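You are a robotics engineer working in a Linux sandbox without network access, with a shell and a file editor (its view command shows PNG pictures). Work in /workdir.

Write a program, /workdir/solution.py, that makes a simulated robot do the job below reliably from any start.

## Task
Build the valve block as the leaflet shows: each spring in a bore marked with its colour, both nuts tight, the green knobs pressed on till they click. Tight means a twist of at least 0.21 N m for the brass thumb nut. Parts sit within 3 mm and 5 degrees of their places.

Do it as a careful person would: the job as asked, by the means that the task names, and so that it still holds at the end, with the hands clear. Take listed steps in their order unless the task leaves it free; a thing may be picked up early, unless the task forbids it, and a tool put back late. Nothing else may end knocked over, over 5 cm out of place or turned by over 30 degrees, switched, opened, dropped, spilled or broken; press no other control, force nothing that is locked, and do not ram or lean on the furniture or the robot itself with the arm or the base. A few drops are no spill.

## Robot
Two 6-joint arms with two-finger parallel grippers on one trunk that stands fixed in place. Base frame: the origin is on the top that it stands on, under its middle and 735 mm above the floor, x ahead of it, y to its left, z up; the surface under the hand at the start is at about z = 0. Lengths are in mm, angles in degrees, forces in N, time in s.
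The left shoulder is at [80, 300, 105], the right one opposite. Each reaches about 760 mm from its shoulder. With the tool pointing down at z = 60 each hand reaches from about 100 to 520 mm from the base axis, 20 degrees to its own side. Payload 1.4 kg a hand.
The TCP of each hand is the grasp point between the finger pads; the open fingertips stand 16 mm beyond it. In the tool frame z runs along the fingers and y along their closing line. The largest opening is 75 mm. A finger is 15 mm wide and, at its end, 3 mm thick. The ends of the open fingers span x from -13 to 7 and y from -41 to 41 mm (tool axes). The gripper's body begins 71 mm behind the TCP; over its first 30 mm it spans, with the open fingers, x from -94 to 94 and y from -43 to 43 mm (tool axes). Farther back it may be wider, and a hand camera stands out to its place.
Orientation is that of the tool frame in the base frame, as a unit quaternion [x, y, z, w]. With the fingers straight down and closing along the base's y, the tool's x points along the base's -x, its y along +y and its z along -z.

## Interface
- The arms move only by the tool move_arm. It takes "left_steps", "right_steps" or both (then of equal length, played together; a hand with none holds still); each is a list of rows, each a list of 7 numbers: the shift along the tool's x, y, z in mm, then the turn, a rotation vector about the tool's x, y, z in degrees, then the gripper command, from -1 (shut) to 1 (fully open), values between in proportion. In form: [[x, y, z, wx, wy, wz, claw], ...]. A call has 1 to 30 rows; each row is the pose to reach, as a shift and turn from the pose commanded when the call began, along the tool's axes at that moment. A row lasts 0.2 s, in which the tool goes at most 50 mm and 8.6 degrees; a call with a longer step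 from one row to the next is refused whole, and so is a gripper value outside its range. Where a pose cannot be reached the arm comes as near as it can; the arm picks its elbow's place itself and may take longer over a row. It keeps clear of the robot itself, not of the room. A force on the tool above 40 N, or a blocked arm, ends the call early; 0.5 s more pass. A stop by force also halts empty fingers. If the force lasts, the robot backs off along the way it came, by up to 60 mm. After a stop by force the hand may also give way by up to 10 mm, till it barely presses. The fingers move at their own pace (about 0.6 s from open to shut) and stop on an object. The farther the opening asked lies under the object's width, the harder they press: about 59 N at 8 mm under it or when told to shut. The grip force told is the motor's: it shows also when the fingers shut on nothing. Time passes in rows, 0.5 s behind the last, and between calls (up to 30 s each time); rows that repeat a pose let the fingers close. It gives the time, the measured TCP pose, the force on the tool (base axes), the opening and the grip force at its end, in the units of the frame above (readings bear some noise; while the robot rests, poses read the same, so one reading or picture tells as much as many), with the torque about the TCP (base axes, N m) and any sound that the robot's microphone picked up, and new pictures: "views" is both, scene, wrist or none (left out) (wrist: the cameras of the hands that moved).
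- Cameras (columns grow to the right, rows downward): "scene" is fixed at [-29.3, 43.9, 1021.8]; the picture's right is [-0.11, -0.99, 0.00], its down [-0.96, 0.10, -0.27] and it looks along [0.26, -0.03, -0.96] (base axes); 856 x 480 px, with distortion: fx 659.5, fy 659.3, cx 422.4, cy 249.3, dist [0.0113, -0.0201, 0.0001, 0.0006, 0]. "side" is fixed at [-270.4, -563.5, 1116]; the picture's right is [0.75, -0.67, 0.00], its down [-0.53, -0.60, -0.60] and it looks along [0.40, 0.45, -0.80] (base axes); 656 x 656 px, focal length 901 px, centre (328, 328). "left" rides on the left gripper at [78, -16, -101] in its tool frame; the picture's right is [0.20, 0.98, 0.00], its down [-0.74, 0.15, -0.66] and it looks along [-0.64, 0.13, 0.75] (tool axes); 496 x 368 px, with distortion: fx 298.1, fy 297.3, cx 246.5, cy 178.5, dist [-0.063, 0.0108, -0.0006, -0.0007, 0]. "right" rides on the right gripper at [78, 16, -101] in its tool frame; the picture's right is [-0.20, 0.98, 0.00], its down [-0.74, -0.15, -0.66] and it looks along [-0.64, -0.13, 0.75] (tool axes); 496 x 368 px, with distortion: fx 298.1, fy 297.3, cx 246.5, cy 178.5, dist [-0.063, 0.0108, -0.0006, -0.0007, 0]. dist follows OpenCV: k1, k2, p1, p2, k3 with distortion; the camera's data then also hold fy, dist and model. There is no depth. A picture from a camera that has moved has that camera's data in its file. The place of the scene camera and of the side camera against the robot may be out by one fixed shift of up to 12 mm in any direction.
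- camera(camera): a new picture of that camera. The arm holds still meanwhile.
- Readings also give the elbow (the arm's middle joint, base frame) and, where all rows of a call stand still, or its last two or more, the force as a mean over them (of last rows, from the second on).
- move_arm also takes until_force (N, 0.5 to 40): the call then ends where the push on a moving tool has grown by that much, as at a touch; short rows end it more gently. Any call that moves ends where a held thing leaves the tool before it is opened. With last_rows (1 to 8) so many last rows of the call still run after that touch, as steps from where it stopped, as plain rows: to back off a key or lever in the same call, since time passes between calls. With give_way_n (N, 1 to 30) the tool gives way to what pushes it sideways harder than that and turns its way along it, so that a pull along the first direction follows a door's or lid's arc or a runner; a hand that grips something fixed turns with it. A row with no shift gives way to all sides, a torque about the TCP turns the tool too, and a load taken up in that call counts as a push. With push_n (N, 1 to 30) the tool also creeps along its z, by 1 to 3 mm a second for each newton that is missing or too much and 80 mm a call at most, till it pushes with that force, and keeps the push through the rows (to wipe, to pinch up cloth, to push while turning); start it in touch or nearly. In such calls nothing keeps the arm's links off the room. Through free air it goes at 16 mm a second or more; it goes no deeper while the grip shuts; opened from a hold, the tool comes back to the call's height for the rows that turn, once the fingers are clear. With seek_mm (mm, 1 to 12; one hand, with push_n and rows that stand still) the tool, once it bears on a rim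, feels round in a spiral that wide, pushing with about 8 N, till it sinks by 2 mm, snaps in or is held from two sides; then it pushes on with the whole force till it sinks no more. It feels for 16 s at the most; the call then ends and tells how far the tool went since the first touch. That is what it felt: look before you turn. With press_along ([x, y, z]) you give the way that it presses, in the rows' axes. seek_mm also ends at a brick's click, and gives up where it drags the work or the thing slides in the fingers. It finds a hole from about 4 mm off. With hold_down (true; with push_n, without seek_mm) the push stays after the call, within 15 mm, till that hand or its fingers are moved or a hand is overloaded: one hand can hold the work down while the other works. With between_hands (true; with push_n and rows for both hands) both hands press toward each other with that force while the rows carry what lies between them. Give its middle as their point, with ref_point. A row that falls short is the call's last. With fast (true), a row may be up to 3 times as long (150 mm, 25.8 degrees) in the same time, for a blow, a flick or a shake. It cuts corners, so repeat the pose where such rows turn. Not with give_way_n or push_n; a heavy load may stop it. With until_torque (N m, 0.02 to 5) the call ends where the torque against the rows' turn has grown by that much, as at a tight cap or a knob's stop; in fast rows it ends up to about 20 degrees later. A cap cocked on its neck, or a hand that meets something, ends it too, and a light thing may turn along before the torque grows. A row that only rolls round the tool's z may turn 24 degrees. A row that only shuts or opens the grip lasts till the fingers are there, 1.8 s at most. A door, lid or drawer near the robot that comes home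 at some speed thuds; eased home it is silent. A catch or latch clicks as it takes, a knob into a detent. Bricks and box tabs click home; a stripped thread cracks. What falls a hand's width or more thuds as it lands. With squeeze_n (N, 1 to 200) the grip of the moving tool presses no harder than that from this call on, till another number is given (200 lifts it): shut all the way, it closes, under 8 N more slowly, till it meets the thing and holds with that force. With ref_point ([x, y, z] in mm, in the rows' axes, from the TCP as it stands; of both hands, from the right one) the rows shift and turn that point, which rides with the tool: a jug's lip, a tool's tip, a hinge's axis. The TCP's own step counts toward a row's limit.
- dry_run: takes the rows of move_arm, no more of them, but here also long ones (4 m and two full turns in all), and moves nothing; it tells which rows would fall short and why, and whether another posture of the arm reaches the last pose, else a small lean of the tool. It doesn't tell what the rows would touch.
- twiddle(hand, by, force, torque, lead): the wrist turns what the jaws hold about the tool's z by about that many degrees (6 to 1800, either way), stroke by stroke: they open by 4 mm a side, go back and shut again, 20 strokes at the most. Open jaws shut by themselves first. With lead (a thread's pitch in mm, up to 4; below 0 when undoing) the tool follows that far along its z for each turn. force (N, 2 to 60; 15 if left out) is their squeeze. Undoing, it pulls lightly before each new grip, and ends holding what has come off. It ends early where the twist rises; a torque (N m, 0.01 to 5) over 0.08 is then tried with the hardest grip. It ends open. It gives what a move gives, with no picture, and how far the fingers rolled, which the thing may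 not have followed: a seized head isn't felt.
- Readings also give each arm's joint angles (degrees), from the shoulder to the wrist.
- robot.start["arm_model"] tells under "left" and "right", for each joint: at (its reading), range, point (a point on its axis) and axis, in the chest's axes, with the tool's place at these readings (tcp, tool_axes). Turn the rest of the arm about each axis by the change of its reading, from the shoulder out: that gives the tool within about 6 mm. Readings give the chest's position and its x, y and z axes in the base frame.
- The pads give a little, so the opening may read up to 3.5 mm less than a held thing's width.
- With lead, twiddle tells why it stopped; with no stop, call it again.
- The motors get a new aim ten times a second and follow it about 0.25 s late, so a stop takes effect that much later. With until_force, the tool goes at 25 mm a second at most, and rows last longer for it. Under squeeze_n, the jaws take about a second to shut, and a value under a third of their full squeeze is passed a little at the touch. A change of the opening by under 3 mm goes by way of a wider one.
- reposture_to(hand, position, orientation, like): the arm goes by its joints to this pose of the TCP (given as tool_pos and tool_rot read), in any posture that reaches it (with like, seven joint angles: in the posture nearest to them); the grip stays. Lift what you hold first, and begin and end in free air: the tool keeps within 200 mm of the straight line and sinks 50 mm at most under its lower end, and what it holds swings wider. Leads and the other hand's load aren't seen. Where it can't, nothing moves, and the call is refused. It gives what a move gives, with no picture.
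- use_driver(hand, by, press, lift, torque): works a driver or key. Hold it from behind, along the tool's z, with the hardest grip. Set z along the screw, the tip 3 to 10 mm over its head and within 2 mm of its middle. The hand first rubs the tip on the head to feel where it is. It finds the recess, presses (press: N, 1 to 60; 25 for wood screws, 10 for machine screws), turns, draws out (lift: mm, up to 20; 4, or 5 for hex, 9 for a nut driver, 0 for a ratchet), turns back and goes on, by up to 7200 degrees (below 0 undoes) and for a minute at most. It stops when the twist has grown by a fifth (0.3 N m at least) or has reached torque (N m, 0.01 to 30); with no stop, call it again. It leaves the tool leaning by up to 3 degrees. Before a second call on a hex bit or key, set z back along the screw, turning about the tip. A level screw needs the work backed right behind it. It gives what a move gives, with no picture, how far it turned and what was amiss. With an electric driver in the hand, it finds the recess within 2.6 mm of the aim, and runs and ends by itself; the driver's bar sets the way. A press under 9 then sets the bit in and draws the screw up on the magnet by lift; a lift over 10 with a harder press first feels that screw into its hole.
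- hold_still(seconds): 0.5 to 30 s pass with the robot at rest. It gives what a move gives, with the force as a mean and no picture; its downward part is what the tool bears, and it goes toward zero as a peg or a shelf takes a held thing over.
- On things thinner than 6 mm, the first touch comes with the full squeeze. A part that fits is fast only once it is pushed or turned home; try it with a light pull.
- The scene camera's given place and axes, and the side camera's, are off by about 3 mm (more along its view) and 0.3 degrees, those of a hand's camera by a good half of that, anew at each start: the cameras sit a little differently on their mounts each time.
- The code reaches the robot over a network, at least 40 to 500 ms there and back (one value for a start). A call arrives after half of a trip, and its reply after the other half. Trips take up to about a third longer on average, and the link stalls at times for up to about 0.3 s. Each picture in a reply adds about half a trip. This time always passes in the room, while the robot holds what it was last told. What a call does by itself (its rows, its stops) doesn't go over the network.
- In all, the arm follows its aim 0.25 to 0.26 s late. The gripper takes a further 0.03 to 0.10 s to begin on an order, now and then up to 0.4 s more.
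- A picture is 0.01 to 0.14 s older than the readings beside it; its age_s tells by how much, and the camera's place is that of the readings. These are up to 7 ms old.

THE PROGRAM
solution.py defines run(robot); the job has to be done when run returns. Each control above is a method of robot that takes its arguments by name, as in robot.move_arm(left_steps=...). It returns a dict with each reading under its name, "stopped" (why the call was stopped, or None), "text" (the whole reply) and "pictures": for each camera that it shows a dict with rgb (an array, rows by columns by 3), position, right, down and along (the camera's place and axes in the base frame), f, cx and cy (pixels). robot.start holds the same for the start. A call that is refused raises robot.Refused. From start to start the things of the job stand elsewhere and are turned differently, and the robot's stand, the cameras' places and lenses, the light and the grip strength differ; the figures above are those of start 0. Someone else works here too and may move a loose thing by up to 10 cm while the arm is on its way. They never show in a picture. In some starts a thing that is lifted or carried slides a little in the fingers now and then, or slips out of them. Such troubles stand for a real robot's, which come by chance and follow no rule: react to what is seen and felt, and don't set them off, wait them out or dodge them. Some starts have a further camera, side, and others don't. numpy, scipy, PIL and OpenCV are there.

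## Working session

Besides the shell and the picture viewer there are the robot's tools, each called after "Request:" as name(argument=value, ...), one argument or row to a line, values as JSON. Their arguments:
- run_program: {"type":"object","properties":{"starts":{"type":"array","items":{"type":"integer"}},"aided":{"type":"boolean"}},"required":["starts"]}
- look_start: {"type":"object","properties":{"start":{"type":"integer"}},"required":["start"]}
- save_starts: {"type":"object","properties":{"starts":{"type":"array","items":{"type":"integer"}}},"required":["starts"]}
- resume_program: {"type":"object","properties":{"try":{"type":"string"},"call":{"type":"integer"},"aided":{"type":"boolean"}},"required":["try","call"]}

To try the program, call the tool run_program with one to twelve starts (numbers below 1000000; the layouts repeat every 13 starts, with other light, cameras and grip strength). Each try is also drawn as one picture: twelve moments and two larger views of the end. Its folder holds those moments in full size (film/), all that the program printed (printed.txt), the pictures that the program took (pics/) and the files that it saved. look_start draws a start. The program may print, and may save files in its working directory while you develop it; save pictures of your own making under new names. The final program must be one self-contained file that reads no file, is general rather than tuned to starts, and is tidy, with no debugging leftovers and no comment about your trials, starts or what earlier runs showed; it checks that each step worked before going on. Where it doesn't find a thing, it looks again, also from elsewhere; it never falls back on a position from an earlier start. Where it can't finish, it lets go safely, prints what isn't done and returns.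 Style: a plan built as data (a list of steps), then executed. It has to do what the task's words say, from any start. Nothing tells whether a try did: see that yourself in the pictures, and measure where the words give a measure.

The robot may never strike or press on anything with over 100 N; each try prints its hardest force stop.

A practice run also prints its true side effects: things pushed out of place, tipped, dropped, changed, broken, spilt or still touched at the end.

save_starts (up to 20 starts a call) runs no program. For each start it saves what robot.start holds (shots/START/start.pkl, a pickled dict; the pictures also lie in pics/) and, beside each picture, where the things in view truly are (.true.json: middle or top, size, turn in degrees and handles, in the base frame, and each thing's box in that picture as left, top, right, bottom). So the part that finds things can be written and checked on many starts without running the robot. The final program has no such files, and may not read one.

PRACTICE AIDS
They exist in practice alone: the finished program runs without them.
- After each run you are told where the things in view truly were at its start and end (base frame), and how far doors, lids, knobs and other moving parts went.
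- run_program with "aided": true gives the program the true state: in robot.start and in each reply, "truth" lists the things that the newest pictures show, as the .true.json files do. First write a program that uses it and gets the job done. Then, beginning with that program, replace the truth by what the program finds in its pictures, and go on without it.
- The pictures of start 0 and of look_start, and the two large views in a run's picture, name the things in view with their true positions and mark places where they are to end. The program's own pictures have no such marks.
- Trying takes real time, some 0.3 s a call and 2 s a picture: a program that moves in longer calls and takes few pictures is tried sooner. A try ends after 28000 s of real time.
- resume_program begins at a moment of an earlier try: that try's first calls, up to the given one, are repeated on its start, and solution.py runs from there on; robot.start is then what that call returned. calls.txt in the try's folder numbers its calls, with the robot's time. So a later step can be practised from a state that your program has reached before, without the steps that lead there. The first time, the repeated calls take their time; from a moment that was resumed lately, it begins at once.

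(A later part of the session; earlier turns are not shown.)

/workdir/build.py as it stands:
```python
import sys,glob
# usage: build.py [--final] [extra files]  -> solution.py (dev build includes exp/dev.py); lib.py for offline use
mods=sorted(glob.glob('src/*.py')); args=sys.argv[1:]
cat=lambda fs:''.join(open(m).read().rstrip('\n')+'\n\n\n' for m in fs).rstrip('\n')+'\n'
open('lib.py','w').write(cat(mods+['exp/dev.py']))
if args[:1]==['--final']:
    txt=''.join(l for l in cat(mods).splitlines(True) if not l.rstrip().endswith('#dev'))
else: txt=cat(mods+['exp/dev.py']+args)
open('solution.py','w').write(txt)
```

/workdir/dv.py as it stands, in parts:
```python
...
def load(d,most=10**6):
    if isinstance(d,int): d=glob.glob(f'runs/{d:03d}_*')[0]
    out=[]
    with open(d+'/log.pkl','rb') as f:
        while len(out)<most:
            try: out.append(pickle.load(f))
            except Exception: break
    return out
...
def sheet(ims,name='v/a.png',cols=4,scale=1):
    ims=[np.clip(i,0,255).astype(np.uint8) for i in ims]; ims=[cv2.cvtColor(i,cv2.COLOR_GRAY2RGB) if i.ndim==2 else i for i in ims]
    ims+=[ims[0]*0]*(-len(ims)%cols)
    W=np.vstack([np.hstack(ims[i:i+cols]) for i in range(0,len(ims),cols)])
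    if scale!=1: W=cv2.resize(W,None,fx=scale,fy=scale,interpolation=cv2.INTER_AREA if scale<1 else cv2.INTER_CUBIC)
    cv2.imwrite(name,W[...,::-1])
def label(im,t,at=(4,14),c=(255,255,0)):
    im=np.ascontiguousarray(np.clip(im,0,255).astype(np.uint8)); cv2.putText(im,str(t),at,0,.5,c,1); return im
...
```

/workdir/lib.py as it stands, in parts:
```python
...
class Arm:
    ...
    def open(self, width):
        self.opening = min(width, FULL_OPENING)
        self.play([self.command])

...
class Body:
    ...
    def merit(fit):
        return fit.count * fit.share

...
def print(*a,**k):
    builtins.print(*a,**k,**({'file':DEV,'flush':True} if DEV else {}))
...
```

View /workdir/v/a.png

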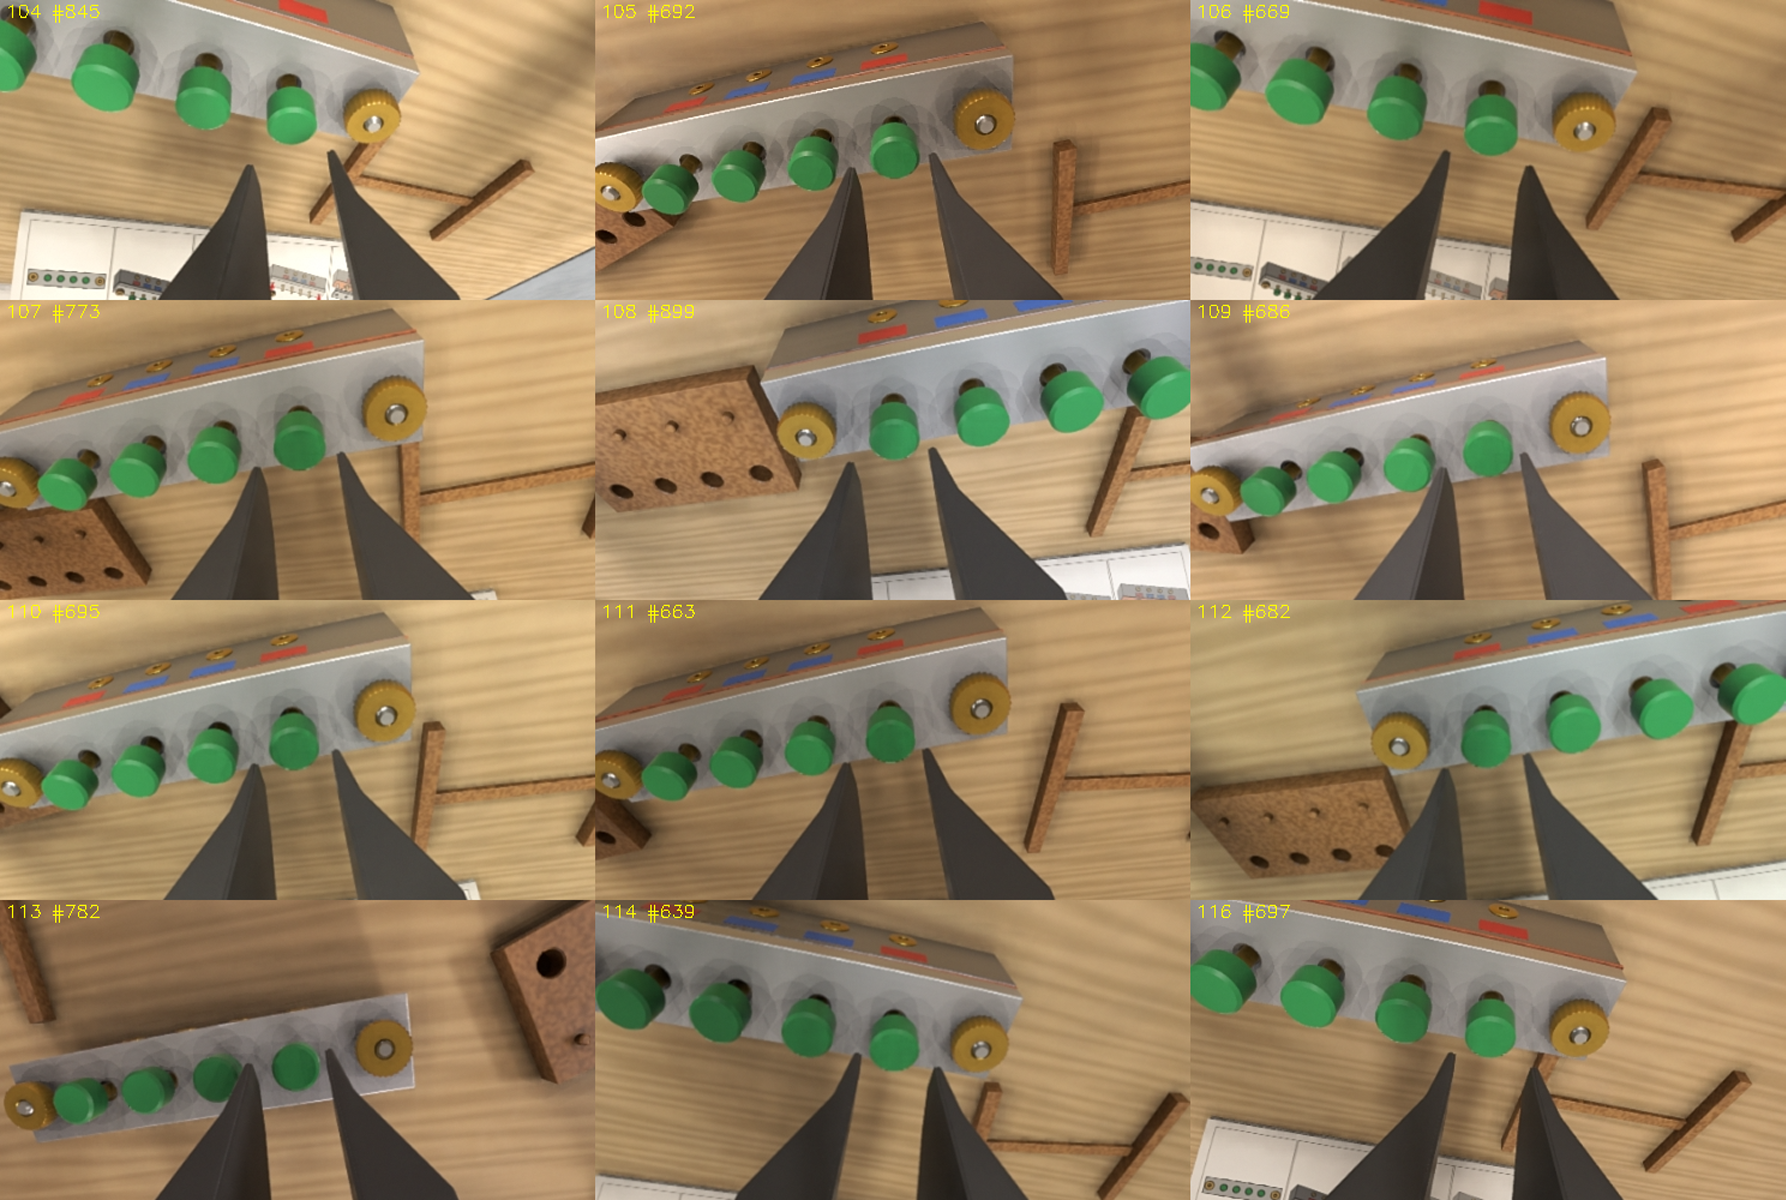

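```bash
cd /workdir && cat src/l_handle.py
```

```text
# ---------------------------------------------------------------- picking, fitting and checking

PECKS = [(0, 0, 0), (0, 0, 0), (1.2, 0, 0), (-1.2, 0, 0), (0, 1.0, 0.006), (0, -1.0, -0.006), (0, 0, 0.01), (0, 0, -0.01),
         (2.3, 0, 0), (-2.3, 0, 0), (1.2, 1.2, -0.006), (-1.2, -1.2, 0.006), (1.2, -1.2, 0), (-1.2, 1.2, 0), (3.4, 0, 0), (-3.4, 0, 0)]
SLIDES = [(0, 0, 0), (0, 4, 0), (0, 8, 0), (4, 2, 0), (-4, 2, 0), (0, 2, 0.12), (0, 2, -0.12)]
CLICK_PUSHES = (2.0, 4.0, 6.0, 9.0, 13.0, 18.0)
TIGHT, NUT_DOWN = 0.42, 14.0
DRAG_PUSH = 1.5


class Handler:
    """Does the handwork, each move checked by the hand's camera and by how far the soft arm got."""

    def __init__(self, scout):
        self.scout, self.bench, self.planner = scout, scout.bench, Planner(scout.bench)

    # ------------------------------------------------------------ seeing

    def sight(self, part, view):
        """The pose of a part that is close to where it was, or None."""
        kind, at, outline = part.kind, part.pose[:2, 3], part.kind.outline if part.upright else part.kind.all_round
        if kind.steps and part.upright:
            hits = search([view], Grid(at - 40, at + 40, 1.0), part.pose[2, 3] + kind.height, kind.look, kind.radius)
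            starts = [part.pose] + [frame(part.pose[:3, :3], (x, y, part.pose[2, 3])) for _, x, y in hits if norm((x, y) - at) < 12]
            spread = (5, 5, 0.6, 0.005, 0.005, 0.001)
        elif kind.steps:
            starts, spread = [part.pose], (3, 3, 0.4, 0.002, 0.002, 0.03)
        else:
            starts = [part.pose @ shift(x, y) for x in (0, -5, 5) for y in (0, -5, 5)]
            spread = (6, 6, 1, 0.01, 0.01, 0.05)
        fit = max((fit_outline(view, outline, start, spread, (7, 4, 2.5, 2)) for start in starts), key=lambda f: f.count)
        print("  sight", kind.name, round(fit.share, 2), fit.count, gap(part.pose, fit.pose)[:3], np.degrees(gap(part.pose, fit.pose)[3:]))  #dev
        return fit.pose if fit.share > 0.45 and fit.count >= 18 else None

    def find_again(self, part):
        """Finds a part that doesn't show where it was meant to be gripped; gives its pose, turned as before."""
        before = Part(part.kind, part.pose)
        self.scout.examine(part)
        if part.upright != before.upright or abs(part.pose[:3, 2] @ before.pose[:3, 2]) < 0.99:
            raise Hitch("the %s lies otherwise than it seemed" % part.kind.name)
        return shift(*part.middle - before.middle) @ before.pose if part.kind.steps else part.pose

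    def check_grip(self, arm, view, loose=1.0):
        """Corrects where the held part lies in the fingers, also if it has slid or swung in them."""
        kind, tool = arm.held.kind, arm.pose
        view = view.masked(gripper_mask(view, arm.mount, arm.width, 0, 0.0 if kind.steps else -45.0))
        outline, R = kind.whole if arm.held.upright else kind.all_round, np.kron(np.eye(2), tool[:3, :3])

        def fit(grip, spread):
            return fit_outline(view, outline, tool @ grip, R * np.square(spread) @ R.T, (6, 4, 2.5, 2))

        best = fit(arm.grip, np.multiply((1.0, 0.25, 0.6, 0.003, 0.008, 0.002), loose))
        slid = max((fit(shift(x, 0, z) @ frame(rot_y(swing)) @ arm.grip, (3, 0.3 * loose, 3, 0.003 * loose, 0.06, 0.002 * loose))
                    for x, z, swing in SLIDES), key=lambda f: f.count)
        d, e = gap(arm.grip, inv(tool) @ best.pose), gap(arm.grip, inv(tool) @ slid.pose)  #dev
        print("  grip", round(best.share, 2), best.count, d[:3], np.degrees(d[3:]), "w", arm.width, "| slid", round(slid.share, 2), slid.count, e[:3], round(np.degrees(e[4]), 1))  #dev
        if slid.count > 1.25 * best.count + 4:
            best = slid
        if best.share > 0.4:
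            arm.grip = inv(tool) @ best.pose

    def body_in(self, views, skip=None):
        """The body's pose as these pictures have it."""
        body = self.bench.body
        fit = fit_outline(views, lambda eye: self.bench.assembly(eye, skip), body.pose,
                          (1.2, 1.2, 0.8, 0.004, 0.004, 0.005), (5, 3.5, 2.5, 2))
        d = gap(body.pose, fit.pose)  #dev
        print("  body", round(fit.share, 2), fit.count, d[:3], np.degrees(d[3:]))  #dev
        return fit.pose if fit.count > 30 and fit.share > 0.45 else body.pose

    def height_of(self, part, views, share=0.4):
        """How far above its seat a part shows, or None if it doesn't show there."""
        kind, seat = part.kind, self.body_in(views, part) @ part.seat
        fit = max((fit_outline(views, kind.crown, seat @ shift(z=z), (0.4, 0.4, 3, 0.004, 0.004, 0.003), (4, 2.5, 2))
                   for z in np.arange(0, kind.mouth - kind.home + 1, 3)), key=lambda f: f.count - 0.1 * abs(f.pose[2, 3] - seat[2, 3]))
        print("  height", kind.name, round(fit.share, 2), fit.count, (inv(seat) @ fit.pose)[:3, 3])  #dev
        return (inv(seat) @ fit.pose)[2, 3] if fit.share > share and fit.count >= 12 else None

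    def spring_shows(self, spring, view, height, radius):
        """The share of a disc over its seat, at that height above the body's top, that has a spring's colour."""
        disc = self.body_in(view) @ shift(spring.seat[0, 3], 0, height)
        uv = view.project(apply(disc, np.vstack([ring(12) * radius * share for share in (1 / 3, 2 / 3, 1)])))
        print("  spring shows", height, np.sort(sample(view.channel(spring.kind.tint[0]), uv))[::4])  #dev
        return float((sample(view.channel(spring.kind.tint[0]), uv) > 0.15).mean())

    def is_seated(self, part):
        """Whether a part that is missing has fallen into its seat."""
        top = apply(part.pose, (0, 0, part.kind.height))
        if part.kind.name.endswith("spring"):
            return self.spring_shows(part, self.scout.close_looks(top + 26 * UP, 1, (-28, -22))[0], -24.0, 6.0) > 0.15
        return self.height_of(part, self.scout.close_looks(top, 3), 0.58) is not None

    def foot(self, arm, seat):
        """Where the held part's foot is from a seat."""
        return (inv(seat) @ arm.pose @ arm.grip)[:3, 3]

    # ------------------------------------------------------------ picking and setting down

    def pick_up(self, part, pick):
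        arm, grip, kind = pick.arm, pick.grip, part.kind
        rise = shift(z=rise_over(part))

        def hover():
            arm.opening = pick.gape
            return self.scout.go(arm, arm.solve(rise @ part.pose @ inv(grip)), look=True)

        print("  pick", kind.name, arm.hand, "merit %.2f score %.2f" % (pick.merit, part.score), part.pose[:3, 3], "tilt %.0f yaw %.0f gape %.0f" % (np.degrees(tilt_of(grip)), np.degrees(yaw_of(pick.pose)), pick.gape), "call", arm.robot.n)  #dev
        part.pose = pick.pose
        pose = self.sight(part, hover())
        if pose is None:
            part.pose = pose = self.find_again(part)
            hover()
        part.pose = pose
        if norm((pose - pick.pose)[:2, 3]) > 4 and not self.planner.stances(arm, part, grip, [pose], (1.5, rise[2, 3]), pick.gape)[0]:
            raise Hitch("there is no room to grip the %s" % kind.name)
        tool = pose @ inv(grip)
        arm.reach(rise @ tool, tool)
        print("  reached", gap(arm.pose, tool)[:3])  #dev
        thin = kind.height - apply(inv(grip), TIP_CORNERS)[:, 2].min() < 3
        arm.settle(shift(z=-1.0 * thin) @ tool, 1.2 if thin else 2.2)
        part.moved = True
        if arm.held_up(tool):
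            self.bench.chart_under(arm)
            arm.rise(20)
            raise Hitch("something is in the hand's way")
        arm.centre(tool, PINCH, within=1.0)
        arm.grasp(kind.squeeze)
        print("  width", arm.width, arm.reply[arm.hand + "_grasp_force"], gap(arm.pose, tool)[:3])  #dev
        if abs(arm.width - width_in(kind, grip) + 1) > 3.5:
            arm.open(pick.gape)
            raise Trouble("the fingers missed the %s" % kind.name)
        actual, part.score = inv(arm.pose) @ pose, 1.0
        arm.held, arm.grip = part, frame(rot_y(gap(grip, actual)[4]) @ grip[:3, :3], (actual[0, 3], grip[1, 3], actual[2, 3]))
        self.check_grip(arm, arm.rise(25, look=True), 1.0 if kind.steps else 1 + 20 * abs(roll_of(grip)))

    def let_go(self, arm, wider=8.0):
        arm.held.pose = arm.pose @ arm.grip
        arm.held = arm.grip = None
        arm.opening = min(arm.width + wider, FULL_OPENING)
        arm.follow([arm.q], rest=True)

    def set_down(self, arm, place):
        part = arm.held
        self.check_grip(arm, self.scout.go(arm, arm.solve(shift(z=20) @ place @ inv(arm.grip)), look=True))
        arm.reach(shift(z=6) @ place @ inv(arm.grip))
        arm.follow(arm.line(shift(z=-2) @ place @ inv(arm.grip), 2.5))
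        self.let_go(arm, 12.0)
        part.pose = part.resting()
        arm.rise(rise_over(part))

    def drag(self, part):
        """Slides a part that no grip can get at into the open, under a light push of one fingertip."""
        self.scout.examine(part)
        arm, tool, way = self.planner.drag(part)
        note("drag %s %s by %s %s tool z %s call %d" % (part.kind.name, part.pose[:3, 3], way, arm.hand, tool[:3, 2], arm.robot.n))  #dev
        arm.opening = DRAG_GAPE
        pose = self.sight(part, self.scout.go(arm, arm.solve(shift(*way / 4 + 16 * UP) @ tool), look=True))
        pose = part.pose if pose is None else pose
        tool = shift(*(pose - part.pose)[:2, 3]) @ tool
        arm.reach(shift(z=3) @ tool, step=4.0)
        arm.settle(shift(z=3) @ tool, 1.5)
        arm.centre(shift(z=3) @ tool, apply(inv(tool), (*pose[:2, 3], part.skin()[:, 2].max())))
        print("  over", gap(tool, arm.pose)[:3])  #dev
        arm.follow(arm.line(shift(z=-4) @ tool, 1.5))
        print("  touch", gap(tool, arm.pose)[:3], arm.reply[arm.hand + "_ft_force"])  #dev
        arm.follow(arm.line(shift(*way - 3 * UP) @ tool, 2.5), push=DRAG_PUSH)
        print("  dragged", gap(tool, arm.pose)[:3], arm.reply[arm.hand + "_ft_force"])  #dev
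        part.pose, part.moved = shift(*gap(tool, arm.pose)[:2]) @ pose, True
        arm.rise(25)
        self.scout.examine(part, 60.0)

    # ------------------------------------------------------------ fitting

    def fit_in(self, arm, x):
        """Brings the held part over its seat, feels it in, lets go, and gives the picture from above."""
        part, kind = arm.held, arm.held.kind
        merit, seat = self.planner.best_seat(arm, part, arm.grip, x)
        if not merit:
            raise Trouble("the %s cannot be fitted as it is held" % kind.name)
        aside = shift(y=0.0 if kind.steps else self.side_step(arm, seat))
        over = self.bench.body.pose @ seat @ aside @ shift(z=kind.mouth + 14) @ inv(arm.grip)
        view = self.scout.go(arm, arm.solve(over), look=True)
        self.check_grip(arm, view)
        seen = self.body_in(view) @ seat
        if not kind.steps:
            arm.reach(seen @ shift(z=kind.mouth + 12) @ inv(arm.grip), step=12.0)
        for k, (dx, dy, turn) in enumerate(PECKS):
            peck = frame(rot_z(0.0 if kind.steps else turn), (dx, dy, kind.mouth - 0.5))
            view = arm.reach(self.above(arm, seen @ peck)[0], step=5.0, look=k % 4 < 2)
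            if view:
                self.check_grip(arm, view, 0.6)
                seen = self.body_in(view) @ seat if kind.steps else seen
            if self.peck(arm, seen, peck):
                self.let_go(arm)
                part.fit(self.bench.body, x, kind.home)
                return arm.rise(30, look=True)
            height = self.foot(arm, seen)[2]
            if k == 0 and kind.steps and abs(height - kind.mouth) < 4:
                ray = arm.grip[:3, 3] - arm.mount[:3, 3]
                arm.grip = shift(*ray * 0.7 * (kind.mouth - 0.4 - height) / (arm.pose[2, :3] @ ray)) @ arm.grip
            arm.rise(max(kind.mouth + 3 - height, 2))
        raise Trouble("the %s would not go in" % kind.name)

    def peck(self, arm, seat, aim):
        """Lowers the held part at aim; tells whether it went all the way to where it is let go."""
        kind = arm.held.kind
        start, dip = self.above(arm, seat @ aim)
        arm.centre(start, arm.grip[:3, 3], 0.0 if kind.steps else 100.0)
        path = [arm.q + share * dip for share in (0.5, 1.0, 1.3)]
        print("  over miss", gap(arm.pose @ arm.grip, start @ arm.grip)[:3], round(np.degrees(gap(arm.pose, start)[5]), 2))  #dev
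        for depth in np.maximum(kind.depths, -np.inf if kind.steps else kind.home + overhang(arm.grip) + 1):
            aim = frame(aim[:3, :3], (*aim[:2, 3], depth))
            way = arm.line(seat @ aim @ inv(arm.grip), 2.5 if path else 4.0, arm.pose_at(path[-1]) if path else None)
            arm.follow(way and path + way)
            foot = self.foot(arm, seat)
            print("  peck", aim[:3, 3], foot, arm.reply[arm.hand + "_ft_force"])  #dev
            if foot[2] > depth + 4:
                return False
            path, aim[:2, 3] = [], foot[:2]
        return kind.name != "knob" or self.click(arm, seat @ aim)

    def click(self, arm, seat):
        """Presses the held knob down, harder and harder, till it is heard to snap on."""
        for push in CLICK_PUSHES:
            if "snap" in arm.heard or "click" in arm.heard:
                break
            arm.follow([arm.solve(seat @ shift(z=self.foot(arm, seat)[2] - 0.5) @ inv(arm.grip), 0.0)] * 3, push=push)
            print("  push", push, self.foot(arm, seat), arm.reply[arm.hand + "_ft_force"], arm.heard)  #dev
        arm.follow([arm.q] * 2, push=2.0)
        return "snap" in arm.heard or "click" in arm.heard

    def above(self, arm, pose):
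        """A pose of the tool from which the shoulder alone lowers the held part to pose, and that turn."""
        q = arm.solve(pose @ inv(arm.grip), 0.0)
        if q is None:
            raise NoWay("the %s arm cannot reach its goal" % arm.hand)
        dip = np.eye(6)[1] * -3.5 / jacobian(arm.hand, q)[2, 1]
        return arm.pose_at(q - dip), dip

    def side_step(self, arm, seat):
        """How far to one side a plate is held so that the camera sees the body past it."""
        pose = self.bench.body.pose @ seat
        obstacles, balls = self.bench.obstacles(arm, alone=True), arm.balls()
        for step in np.array([55, -55, 45, -45, 70, -70]) * np.sign(apply(inv(arm.grip), arm.mount[:3, 3])[1]):
            q = arm.solve(pose @ shift(0, step, arm.held.kind.mouth + 14) @ inv(arm.grip))
            if q is not None and self.bench.room(arm, q, balls, obstacles) > 8:
                return float(step)
        return 0.0

    def press(self, part, height):
        """Pushes a part that stands so far proud of its seat down with the fingertips; gives the picture from above."""
        kind = part.kind
        width = kind.width - 8 if kind.width > 15 else 0.0
        poses, choices = turns_of(kind, part.pose), []
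        for pitch, arm in itertools.product(PITCHES[:3], self.bench.usable_arms()):
            grip = grip_of(kind.height, pitch)
            merits = self.planner.stances(arm, part, grip, poses, (height + 3, height + 30), width)
            choices.append((merits.max() * (1 - 3 * abs(pitch)), arm, poses[merits.argmax()] @ inv(grip)))
        merit, arm, tool = max(choices, key=lambda choice: choice[0])
        if not merit:
            raise Trouble("no hand can press the %s down" % kind.name)
        arm.opening = width
        self.scout.go(arm, arm.solve(shift(z=height + 20) @ tool))
        arm.follow(arm.line(shift(z=max(height - 4, 0)) @ tool, 3.0))
        arm.follow(arm.line(shift(z=max(height - 12, 0)) @ tool, 3.0), push=3.0)
        return arm.rise(40, look=True)

    # ------------------------------------------------------------ screwing

    def tighten(self, nut):
        """Runs a nut down its stud, stroke by stroke, till it bears the twist asked for; gives the picture from above."""
        arm, grip, yaws = self.planner.swing(nut)
        axis = self.bench.body.pose @ shift(nut.seat[0, 3], 0, NUT_HOLD)

        def held(yaw, rise=0.0):
            return axis @ frame(rot_z(yaw), (0, 0, rise)) @ inv(grip)

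        def turn(headings, **options):
            path = [arm.solve(held(yaw), 0.0) for yaw in headings]
            arm.follow(None if any(q is None for q in path) else path, **options)

        def bears():
            for k in range(1, 14):
                turn([yaws[0] - 0.026 * k])
                strain, reckoned = arm.twist()
                print("   twist", k, round(strain, 2), reckoned, arm.heard) if strain > 0.2 else None  #dev
                if min(strain, reckoned) > TIGHT or strain > 1.5 * TIGHT:
                    return True
                if k > 1 and strain < 0.2:
                    return False
            return False

        print("  swing", arm.hand, round(np.degrees(tilt_of(grip))), np.degrees(yaws[[0, -1]]), "call", arm.robot.n)  #dev
        arm.opening = NUT_GAPE
        view = self.scout.go(arm, arm.solve(held(yaws[0], 22)), look=True)
        axis = self.body_in(view) @ shift(nut.seat[0, 3], 0, NUT_HOLD)
        arm.reach(held(yaws[0], 22), held(yaws[0]))
        for _ in range(6 + int(10 * 2 * math.pi / (yaws[0] - yaws[-1]))):
            arm.grasp(200.0)
            gripped = abs(arm.width - nut.kind.width + 1) < 3.5
            tight = gripped and bears()
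            turned = 1
            while gripped and not tight and turned < len(yaws) and (turned == 1 or arm.twist()[0] < 0.22):
                turn(yaws[turned:turned + 8], push=2.0, squeeze_n=25.0)
                turned += 8
            arm.follow([arm.q], rest=True)
            arm.open(NUT_GAPE)
            if not gripped:
                raise Trouble("the fingers missed the nut")
            if tight:
                print("  tight after turns %.1f" % (_ * (yaws[0] - yaws[-1]) / 6.283))  #dev
                nut.fit(self.bench.body, nut.seat[0, 3], NUT_DOWN)
                return arm.rise(30, look=True)
            turn(yaws[:turned][::-1], rest=True)
        raise Trouble("the nut does not get tight")
```

```bash
cd /workdir && grep -n "would not go in" -B62 -A22 runs/041_start95/dev.txt | cut -c1-190 | head -120
```

```text
53-  over miss [ 0.01 -0.43  2.26] -0.15
54-  peck [ 0.  0. -8.] [-0.77 -0.23 -5.96] [0.5, -1.1, 0.8]
55-  peck [ -0.77  -0.23 -22.  ] [ -1.02  -0.39 -20.47] [1.1, -1.2, -0.5]
56-  body 1.0 251 [-0.02 -0.25 -0.02] [-0.04  0.04 -0.01]
57-  height liner 1.0 24 [0.17 0.06 0.08]
58-Step(action='put in', kind='liner', x=np.float64(57.0)) call 110 t 382.9 298.5
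59-  pick liner left merit 0.63 score 0.92 [146. 260.   0.] tilt 25 yaw 0 gape 43 call 110
60-  sight liner 0.83 45 [-1.12 -0.19  0.12] [ 0.   -0.01  0.  ]
61-  reached [ 2.03 -1.03 -0.28]
62-  width 23.7 45.1 [ 0.45 -0.43  0.79]
63-  grip 0.47 20 [0.5  0.06 0.06] [ 0.02 -0.07  0.  ] w 23.7 | slid 0.4 27 [ 4.31 -0.05  0.23] 4.6
64-  grip 0.58 25 [ 0.04 -0.01 -0.02] [-0. -0. -0.] w 23.8 | slid 0.58 42 [ 5.26 -0.04  1.45] 7.3
65-  body 1.0 153 [-0.02 -0.16  0.09] [-0.04  0.04  0.03]
66-  grip 0.55 40 [ 0.02 -0.   -0.03] [-0.  0. -0.] w 23.8 | slid 0.52 39 [1.52 0.   0.34] 2.1
67-  body 1.0 149 [ 1.01  0.27 -0.01] [-0.03  0.04  0.16]
68-  over miss [0.32 0.27 0.84] 0.28
69-  peck [ 0.  0. -8.] [-1.13  0.68 -1.  ] [-0.5, -1.2, 4.4]
70-  grip 0.5 36 [ 0.01  0.01 -0.02] [ 0.   -0.01  0.  ] w 23.8 | slid 0.51 38 [0.73 0.04 0.54] 1.2
71-  body 1.0 148 [ 0.08 -0.35  0.09] [-0.03  0.02  0.05]
72-  over miss [-0.47 -0.2   0.33] -0.1
73-  peck [ 0.  0. -8.] [-2.07  1.49 -0.18] [0.6, -3.9, 2.2]
74-  over miss [-0.42 -0.5   2.27] -0.17
75-  peck [ 1.2  0.  -8. ] [-1.33  1.8  -0.37] [0.0, -2.0, 3.6]
76-  over miss [1.16 0.34 0.21] 0.12
77-  peck [-1.2  0.  -8. ] [-1.95  0.79 -0.29] [-0.6, 0.9, 2.5]
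78-  grip 0.49 35 [-0. -0. -0.] [-0.   -0.01 -0.  ] w 23.8 | slid 0.57 43 [1.07 0.02 0.89] 2.0
79-  body 1.0 153 [ 0.33 -0.31  0.16] [-0.04  0.03  0.  ]
80-  over miss [ 0.22 -0.46 -0.9 ] 0.08
81-  peck [ 0.  1. -8.] [-1.41  1.43 -0.67] [0.3, -1.2, 4.0]
82-  grip 0.53 38 [ 0.04 -0.    0.01] [-0.   -0.01 -0.  ] w 23.8 | slid 0.53 39 [ 0.52 -0.01  0.05] 0.6
83-  body 1.0 149 [ 0.65  0.11 -0.07] [-0.04  0.04  0.05]
84-  over miss [ 0.16 -0.47 -0.06] 0.2
85-  peck [ 0. -1. -8.] [-0.15 -0.2  -0.04] [1.2, -2.2, 3.2]
86-  over miss [ 0.08 -0.07  0.15] -0.05
87-  peck [ 0.  0. -8.] [-1.09  0.88 -0.64] [-0.5, -1.0, 4.4]
88-  over miss [ 0.48  0.24 -0.71] -0.07
89-  peck [ 0.  0. -8.] [-2.31  0.27 -1.19] [-0.7, 0.0, 2.8]
90-  grip 0.51 37 [0.07 0.02 0.  ] [ 0.01 -0.01  0.  ] w 23.8 | slid 0.56 41 [0.48 0.05 0.46] 0.8
91-  body 1.0 149 [-0.01 -0.4   0.11] [-0.06  0.04  0.02]
92-  over miss [-0.25  0.13  2.54] -0.11
93-  peck [ 2.3  0.  -8. ] [0.55 1.24 0.09] [-0.6, -3.4, 3.5]
94-  grip 0.53 38 [-0.08 -0.   -0.04] [-0.   -0.01 -0.  ] w 23.8 | slid 0.55 41 [0.77 0.   0.12] 1.1
95-  body 1.0 150 [ 0.72  0.06 -0.13] [-0.04  0.03  0.16]
96-  over miss [0.61 0.5  0.12] 0.32
97-  peck [-2.3  0.  -8. ] [-2.14 -0.33 -1.12] [-0.7, -1.4, 5.5]
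98-  over miss [-0.36 -0.67  2.62] -0.36
99-  peck [ 1.2  1.2 -8. ] [ 0.58  1.84 -0.37] [-0.2, -0.1, 2.3]
100-  over miss [0.06 1.03 0.53] 0.02
101-  peck [-1.2 -1.2 -8. ] [-1.2   0.1  -0.34] [-0.2, -0.5, 2.3]
102-  grip 0.49 35 [-0.07 -0.   -0.03] [-0.   -0.03 -0.  ] w 23.8 | slid 0.5 40 [ 5.92 -0.01  0.17] 7.5
103-  body 1.0 150 [-0.65 -0.86  0.04] [-0.08  0.03 -0.1 ]
104-  over miss [-1.03 -0.98  2.32] -0.21
105-  peck [ 1.2 -1.2 -8. ] [-1.84  0.02 -0.68] [1.7, -2.4, 3.6]
106-  grip 0.53 38 [ 0.03 -0.    0.02] [-0.   -0.02 -0.  ] w 23.8 | slid 0.56 42 [0.96 0.03 0.71] 1.6
107-  body 1.0 149 [ 0.97  0.26 -0.03] [-0.05  0.04  0.19]
108-  over miss [ 1.22  0.03 -2.95] 0.28
109-  peck [-1.2  1.2 -8. ] [-2.29  1.54 -0.62] [-1.1, 0.4, 0.9]
110-  over miss [ 0.19 -0.26  1.13] -0.14
111-  peck [ 3.4  0.  -8. ] [ 3.33  1.1  -0.17] [0.5, 0.0, 2.4]
112-  over miss [ 0.99 -0.61 -0.42] 0.23
113-  peck [-3.4  0.  -8. ] [-4.67 -0.38 -6.9 ] [0.3, -2.0, -0.2]
114-  peck [ -4.67  -0.38 -22.  ] [ -4.87   0.04 -12.48] [-2.0, -0.3, 6.1]
115:put in the liner: the liner would not go in
116:## TROUBLE call 204 liner 57.0: the liner would not go in
117-## stopped stopped in row 20 (left hand): the held thing left the tool; the commanded pose is now the measured one call 206
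118-put in the liner: the liner slipped out of the left hand
119-## TROUBLE call 208 liner 57.0: the liner slipped out of the left hand
120-body [260.49   0.81  50.  ] -90.01 ['red', 'blue', 'blue', 'red'] call 266
121-  left True [-0.1   0.35 -0.37  0.46  0.53 -0.84] [ 2.24 -0.12 -3.3 ] [-0.07 -1.06  0.  ]
122-  right True [ 0.1  -0.14  0.62 -4.78 -0.7  -1.36] [-16.76  -0.23   3.64] [ 0.31 -0.66  0.  ]
123-  liner (216,-568,0 0.41 M) (393,17,13 0.87 M L)
124-  red spring (270,-208,20 0.97) (264,-286,20 0.91)
125-  blue spring (266,-248,20 0.96) (272,-168,20 0.92)
126-  spool (322,-210,5 0.88) (318,-250,5 0.87) (316,-290,5 0.83) (322,-170,5 0.76) (418,-518,0 0.21 M) (162,-180,0 0.20 M) (416,-494,0 0.20 M) (386,-524,0 0.20 M) (190,-46,0 0.18 M)
127-  gasket (364,190,28 1.00)
128-  cover (447,294,10 1.00)
129-  nut (162,-192,0 0.85) (192,-56,0 0.84)
130-  knob (134,48,0 0.99) (370,-108,0 0.98) (318,-82,0 0.98) (434,-254,0 0.98)
131-## stock 5 2 2 9 1 1 2 4
132-Step(action='put in', kind='liner', x=np.float64(57.0)) call 266 t 625.0 708.9
133-  examine liner [371.85  12.1   12.5 ] [(0.87, array([371.97,  11.22,  12.5 ]), array([-0.97, -0.25,  0.  ]), -167)] call 271
134-## relay liner [371.97  11.22  12.5 ] [-0.97 -0.25  0.  ] -> [197.52  -0.67  11.55] [-0.34  0.94  0.  ] call 271
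135-  pick liner left merit 0.24 score 0.87 [393.28  16.68  12.5 ] tilt 90 yaw -167 gape 62 call 271
136-  sight liner 0.9 76 [0.83 1.72 0.02] [-0.    0.01  0.52]
137-  reached [-0.32  0.37 -1.48]
138-  width 43.4 44.7 [ 0.46 -0.22 -0.89]
```

```bash
cd /workdir && python3 build.py >/dev/null; cp old/final_043.py solution.py; python3 - <<'E'
from dv import *
L=load('runs/041_start95',130)
ims=[]
for n in range(108,130):
    r=L[n][2]
    for h,p in r.get('pictures',{}).items():
        ims.append(label(cv2.resize(np.asarray(p['rgb'])[40:240,140:360],None,fx=2,fy=2,interpolation=cv2.INTER_CUBIC),n))
print(len(ims))
sheet(ims[:8],cols=4)
E
grep -n "def liner_" -A22 src/h_parts.py | head -90; grep -n '"liner"' src/h_parts.py; grep -n "whole\b" src/*.py
```

```text
6
7:def liner_crown(eye):
8-    return Outline().circle((0, 0, 42.2), 7.95, 24, "light", 1)
9-
10-
11:def liner_rings(eye):
12-    outline, front = liner_crown(eye), ring(40)[ring(40) @ unit(eye * (1, 1, 0)) > 0.3]
13-    for z in (6.0, 22.0, 38.0):
14-        outline.add(12.5 * front + z * UP, UP, "light", DARK_LINE, front)
15-    return outline
16-
17-
18:def liner_outline(eye):
19-    return liner_rings(eye).circle((0, 0, 42.2), 12.25, 30, "warmth", 1)
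20-
21-
22:def liner_all_round(eye):
23-    outline = liner_rings(eye).circle((0, 0, 1.8), 7.95, 24, "light", 1, -UP)
24-    return outline.cylinder(eye, 2, 42, 12.3, "warmth", 1, ends=(False, False), weight=0.5)
25-
26-
27-def spool_crown(eye):
28-    return Outline().cylinder(eye, 39, 62.2, 3.6, "brass", ends=(False, True))
29-
30-
31-def spool_outline(eye):
32-    return Outline().cylinder(eye, 30, 62.2, 3.6, "brass", ends=(False, True))
33-
34-
35-def whole_spool_outline(eye):
36-    return spool_outline(eye).cylinder(eye, 0.8, 24.5, 7.4, "brass", ends=(True, False))
37-
38-
39-def spool_all_round(eye):
40-    outline = spool_outline(eye).cylinder(eye, 0.5, 8, 7.4, "brass", ends=(True, False))
41-    return outline.cylinder(eye, 18, 24.5, 7.4, "brass", ends=(False, False))
42-
43-
44-def gasket_outline(eye):
112:    Kind("liner", 4, 44.0, 0.8, [(44.0, 12.5)], (0.0,), liner_score, liner_outline, crown=liner_crown,
src/h_parts.py:88:    outline, whole, crown, all_round: its edges as they show where it waits, in the hand, once fitted, and overturned.
src/h_parts.py:94:                 whole=None, crown=None, all_round=None, tint=None, two_way=False):
src/h_parts.py:97:        self.outline, self.whole, self.crown, self.all_round = outline, whole or outline, crown or outline, all_round or outline
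src/h_parts.py:117:    Kind("spool", 4, 63.0, 0.4, [(25.0, 7.5), (63.0, 3.5)], (5.0, 0.0), spool_score, spool_outline, whole=whole_spool_outline,
src/l_handle.py:47:        outline, R = kind.whole if arm.held.upright else kind.all_round, np.kron(np.eye(2), tool[:3, :3])
src/m_job.py:167:        left = ", ".join("%s the %s" % (step.action, step.kind) for step in job.to_do) or "the whole job"
```

View /workdir/v/a.png

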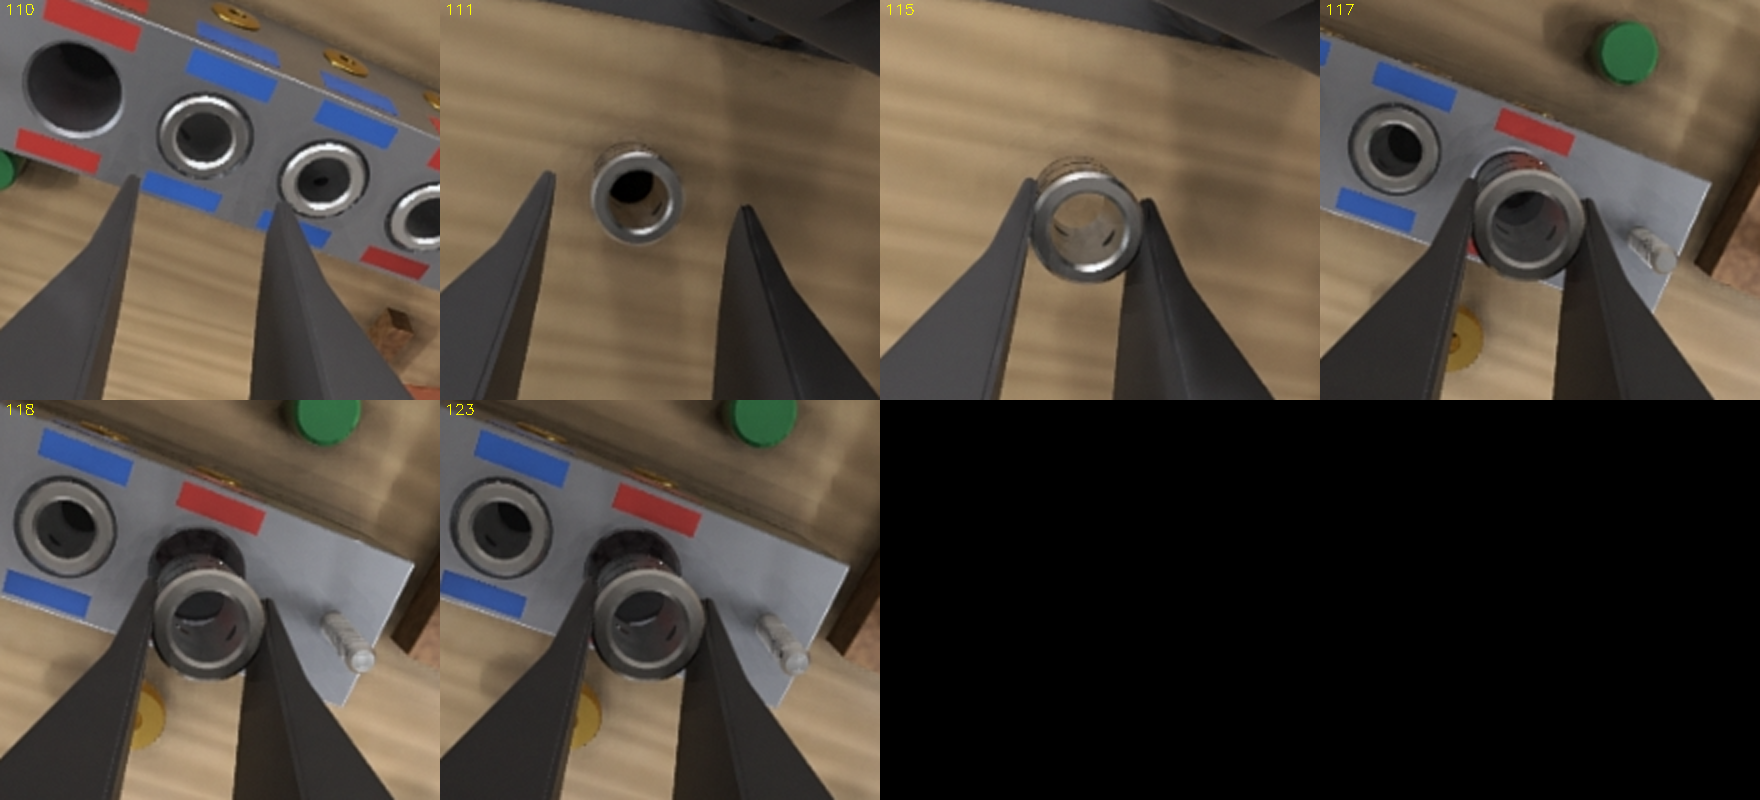

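```bash
cd /workdir && python3 - <<'E'
import glob,re
rows=[]
for f in sorted(glob.glob('runs/0[234]*_start*/dev.txt')):
    if int(f[5:8])<29: continue
    L=open(f).read().split('\n'); kind=None; tilt=None
    for i,l in enumerate(L):
        m=re.match(r'  pick (.*?) (left|right) merit.*tilt (\d+)',l)
        if m: kind,tilt=m.group(1),m.group(3)
        m=re.match(r'  grip ([\d.]+) (\d+) .*\| slid ([\d.]+) (\d+) (\[.*\]) (\S+)',l)
        if m:
            bs,bc,ss,sc=float(m.group(1)),int(m.group(2)),float(m.group(3)),int(m.group(4))
            if sc>1.25*bc+4 and ss>0.4:
                pecks=0; j=i
                while j+1<len(L) and not L[j+1].startswith(('Step','  pick','##')):
                    j+=1; pecks+=L[j].startswith('  over miss')
                rows.append((round(ss-bs,2),f[5:17],kind,tilt,bs,bc,ss,sc,m.group(5),m.group(6),'pecks',pecks,L[j+1][:40] if j+1<len(L) and L[j+1].startswith('##') else ''))
for r in sorted(rows): print(*r)
E
grep -n "class Fit\|Fit = \|def fit_outline" -A28 src/b_view.py | head -70
```

```text
-0.03 041_start94/ nut 48 0.71 17 0.68 39 [ 0.23  0.21 -0.41] -2.8 pecks 0 ## relay nut [149.3  -98.55  13.4 ] [-0.
0.0 041_start95/ liner 25 0.58 25 0.58 42 [ 5.26 -0.04  1.45] 7.3 pecks 16 ## TROUBLE call 204 liner 57.0: the line
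0.14 041_start95/ liner 90 0.43 35 0.57 48 [-1.5  -0.27  1.99] 0.0 pecks 0 ## relay liner [189.48  19.65  12.5 ] [-
0.18 037_start89/ spool 16 0.54 30 0.72 43 [ 3.14 -0.05  6.04] -1.4 pecks 1 
0.21 038_start115 knob 48 0.39 13 0.6 28 [-0.53  0.02  1.01] -5.1 pecks 0 ## relay knob [366.63 116.9   11.13] [-0
0.23 037_start89/ spool 25 0.35 16 0.58 30 [7.11 0.34 4.59] 1.9 pecks 1 
0.24 041_start128 nut 35 0.51 18 0.75 27 [ 0.1  -0.04  0.04] -1.7 pecks 16 
0.25 037_start79/ spool 0 0.49 19 0.74 39 [ 1.16  0.37 12.49] -1.4 pecks 1 
0.25 041_start91/ knob 8 0.69 20 0.94 30 [-1.58  0.01  2.88] 0.5 pecks 1 
0.26 037_start81/ knob 0 0.67 18 0.93 27 [-0.8   0.14  1.83] 6.2 pecks 1 
0.26 037_start87/ cover 0 0.56 49 0.82 73 [-0.08  0.1   4.68] -0.4 pecks 0 
0.26 038_start115 cover 0 0.54 51 0.8 77 [0.63 0.2  5.05] -0.6 pecks 1 
0.26 041_start100 spool 0 0.42 17 0.68 26 [-2.31 -0.04  0.11] -3.3 pecks 3 
0.28 041_start94/ nut 0 0.72 23 1.0 34 [-1.33  0.25  1.66] -2.1 pecks 1 
0.29 037_start81/ knob 0 0.68 19 0.97 28 [-1.57 -0.09  3.03] 0.4 pecks 1 
0.29 037_start87/ knob 25 0.61 19 0.9 28 [-1.14  0.02  1.45] -2.4 pecks 1 
0.29 038_start90/ spool 0 0.28 11 0.57 26 [1.08 0.   8.74] 0.3 pecks 2 
0.29 041_start91/ spool 8 0.53 20 0.82 31 [-1.27 -0.13 -0.74] -1.9 pecks 3 
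0.31 037_start89/ spool 25 0.62 33 0.93 55 [ 0.82 -0.05  8.64] -3.5 pecks 1 
0.32 037_start78/ cover 0 0.4 34 0.72 62 [-0.59  0.03  2.28] -2.0 pecks 1 
0.32 037_start89/ spool 16 0.34 15 0.66 33 [ 9.38 -0.04  2.93] 7.4 pecks 2 
0.39 037_start81/ nut 0 0.58 19 0.97 34 [-1.53  0.05  3.65] -1.7 pecks 1 
0.41 037_start89/ spool 16 0.24 12 0.65 35 [ 9.66  0.05 -2.71] 8.6 pecks 2 
0.44 041_start101 knob 0 0.56 14 1.0 26 [-1.42  0.23  2.75] 1.0 pecks 1 
0.47 037_start78/ knob 8 0.5 14 0.97 30 [-2.88 -0.15  3.64] -1.9 pecks 2 
0.48 037_start81/ knob 0 0.52 14 1.0 27 [ 0.97  0.11 -2.33] -2.5 pecks 1 
0.56 037_start82/ nut 16 0.44 15 1.0 35 [-0.75 -0.07 -0.13] -5.1 pecks 1 
0.57 038_start90/ cover 0 0.16 15 0.73 73 [ 0.39 -0.1   6.21] -0.7 pecks 1 
0.61 038_start115 nut 90 0.21 4 0.82 18 [-2.14 -0.24  6.56] -6.9 pecks 0 ## relay nut [325.97 100.9   13.4 ] [ 0.
238:class Fit:
239-    """A fitted pose in the base frame, the share and count of seen points that lie on edges, and what the edges tell."""
240-
241-    def __init__(self, pose, share, count, info):
242-        self.pose, self.share, self.count, self.info = pose, share, count, info
243-
244-
245:def fit_outline(views, outline, start, spread, reaches=(6, 4, 2.5, 2), prior=None, noise=0.8):
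246-    """Moves the outline from start onto the edges in one or more pictures; spread is how far from the prior it may
247-    be (six standard deviations, or a covariance). outline may be a function of the camera's place in its frame."""
248-    views = views if isinstance(views, list) else [views]
249-    prior = start if prior is None else prior
250-    spread = np.asarray(spread, float)
251-    stiff = np.diag(spread ** -2.0) if spread.ndim == 1 else np.linalg.inv(spread)
252-    F = start
253-    for reach in reaches:
254-        shapes = [outline(apply(inv(F), view.pose[:3, 3])) if callable(outline) else outline for view in views]
255-        matches = [match_edges(view, shape, inv(view.pose) @ F, reach) for view, shape in zip(views, shapes)]
256-        weight = np.concatenate([m[3] for m in matches])
257-        if (weight > 0).sum() < 4:
258-            return Fit(F, 0.0, 0, np.zeros((6, 6)))
259-        for scale in (0.6 * reach, 0.35 * reach, 0.25 * reach):
260-            miss, J = (np.concatenate(a) for a in zip(*[edge_misses(view, F, *m[:3]) for view, m in zip(views, matches)]))
261-            w = weight / (1 + (miss / scale) ** 2) ** 2 / noise ** 2
262-            info = J.T @ (J * w[:, None])
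263-            F = nudge(F, np.linalg.solve(info + stiff, J.T @ (w * miss) - stiff @ gap(prior, F)))
264-    good = (weight > 0) & (np.abs(miss) < 0.8)
265-    return Fit(F, float(good.mean()), int(good.sum()), info)
266-
267-
268-def edge_misses(view, F, at, uv, normal):
269-    """How far each point lies from its edge, in pixels, and how that changes with a nudge of F."""
270-    to_camera, arm = inv(view.pose), at @ F[:3, :3].T
271-    P = apply(to_camera, arm + F[:3, 3])
272-    here = view.pixels(P)
273-    J = np.stack([((view.pixels(P + 0.01 * e) - here) * normal).sum(1) for e in to_camera[:3, :3].T], 1) / 0.01
```

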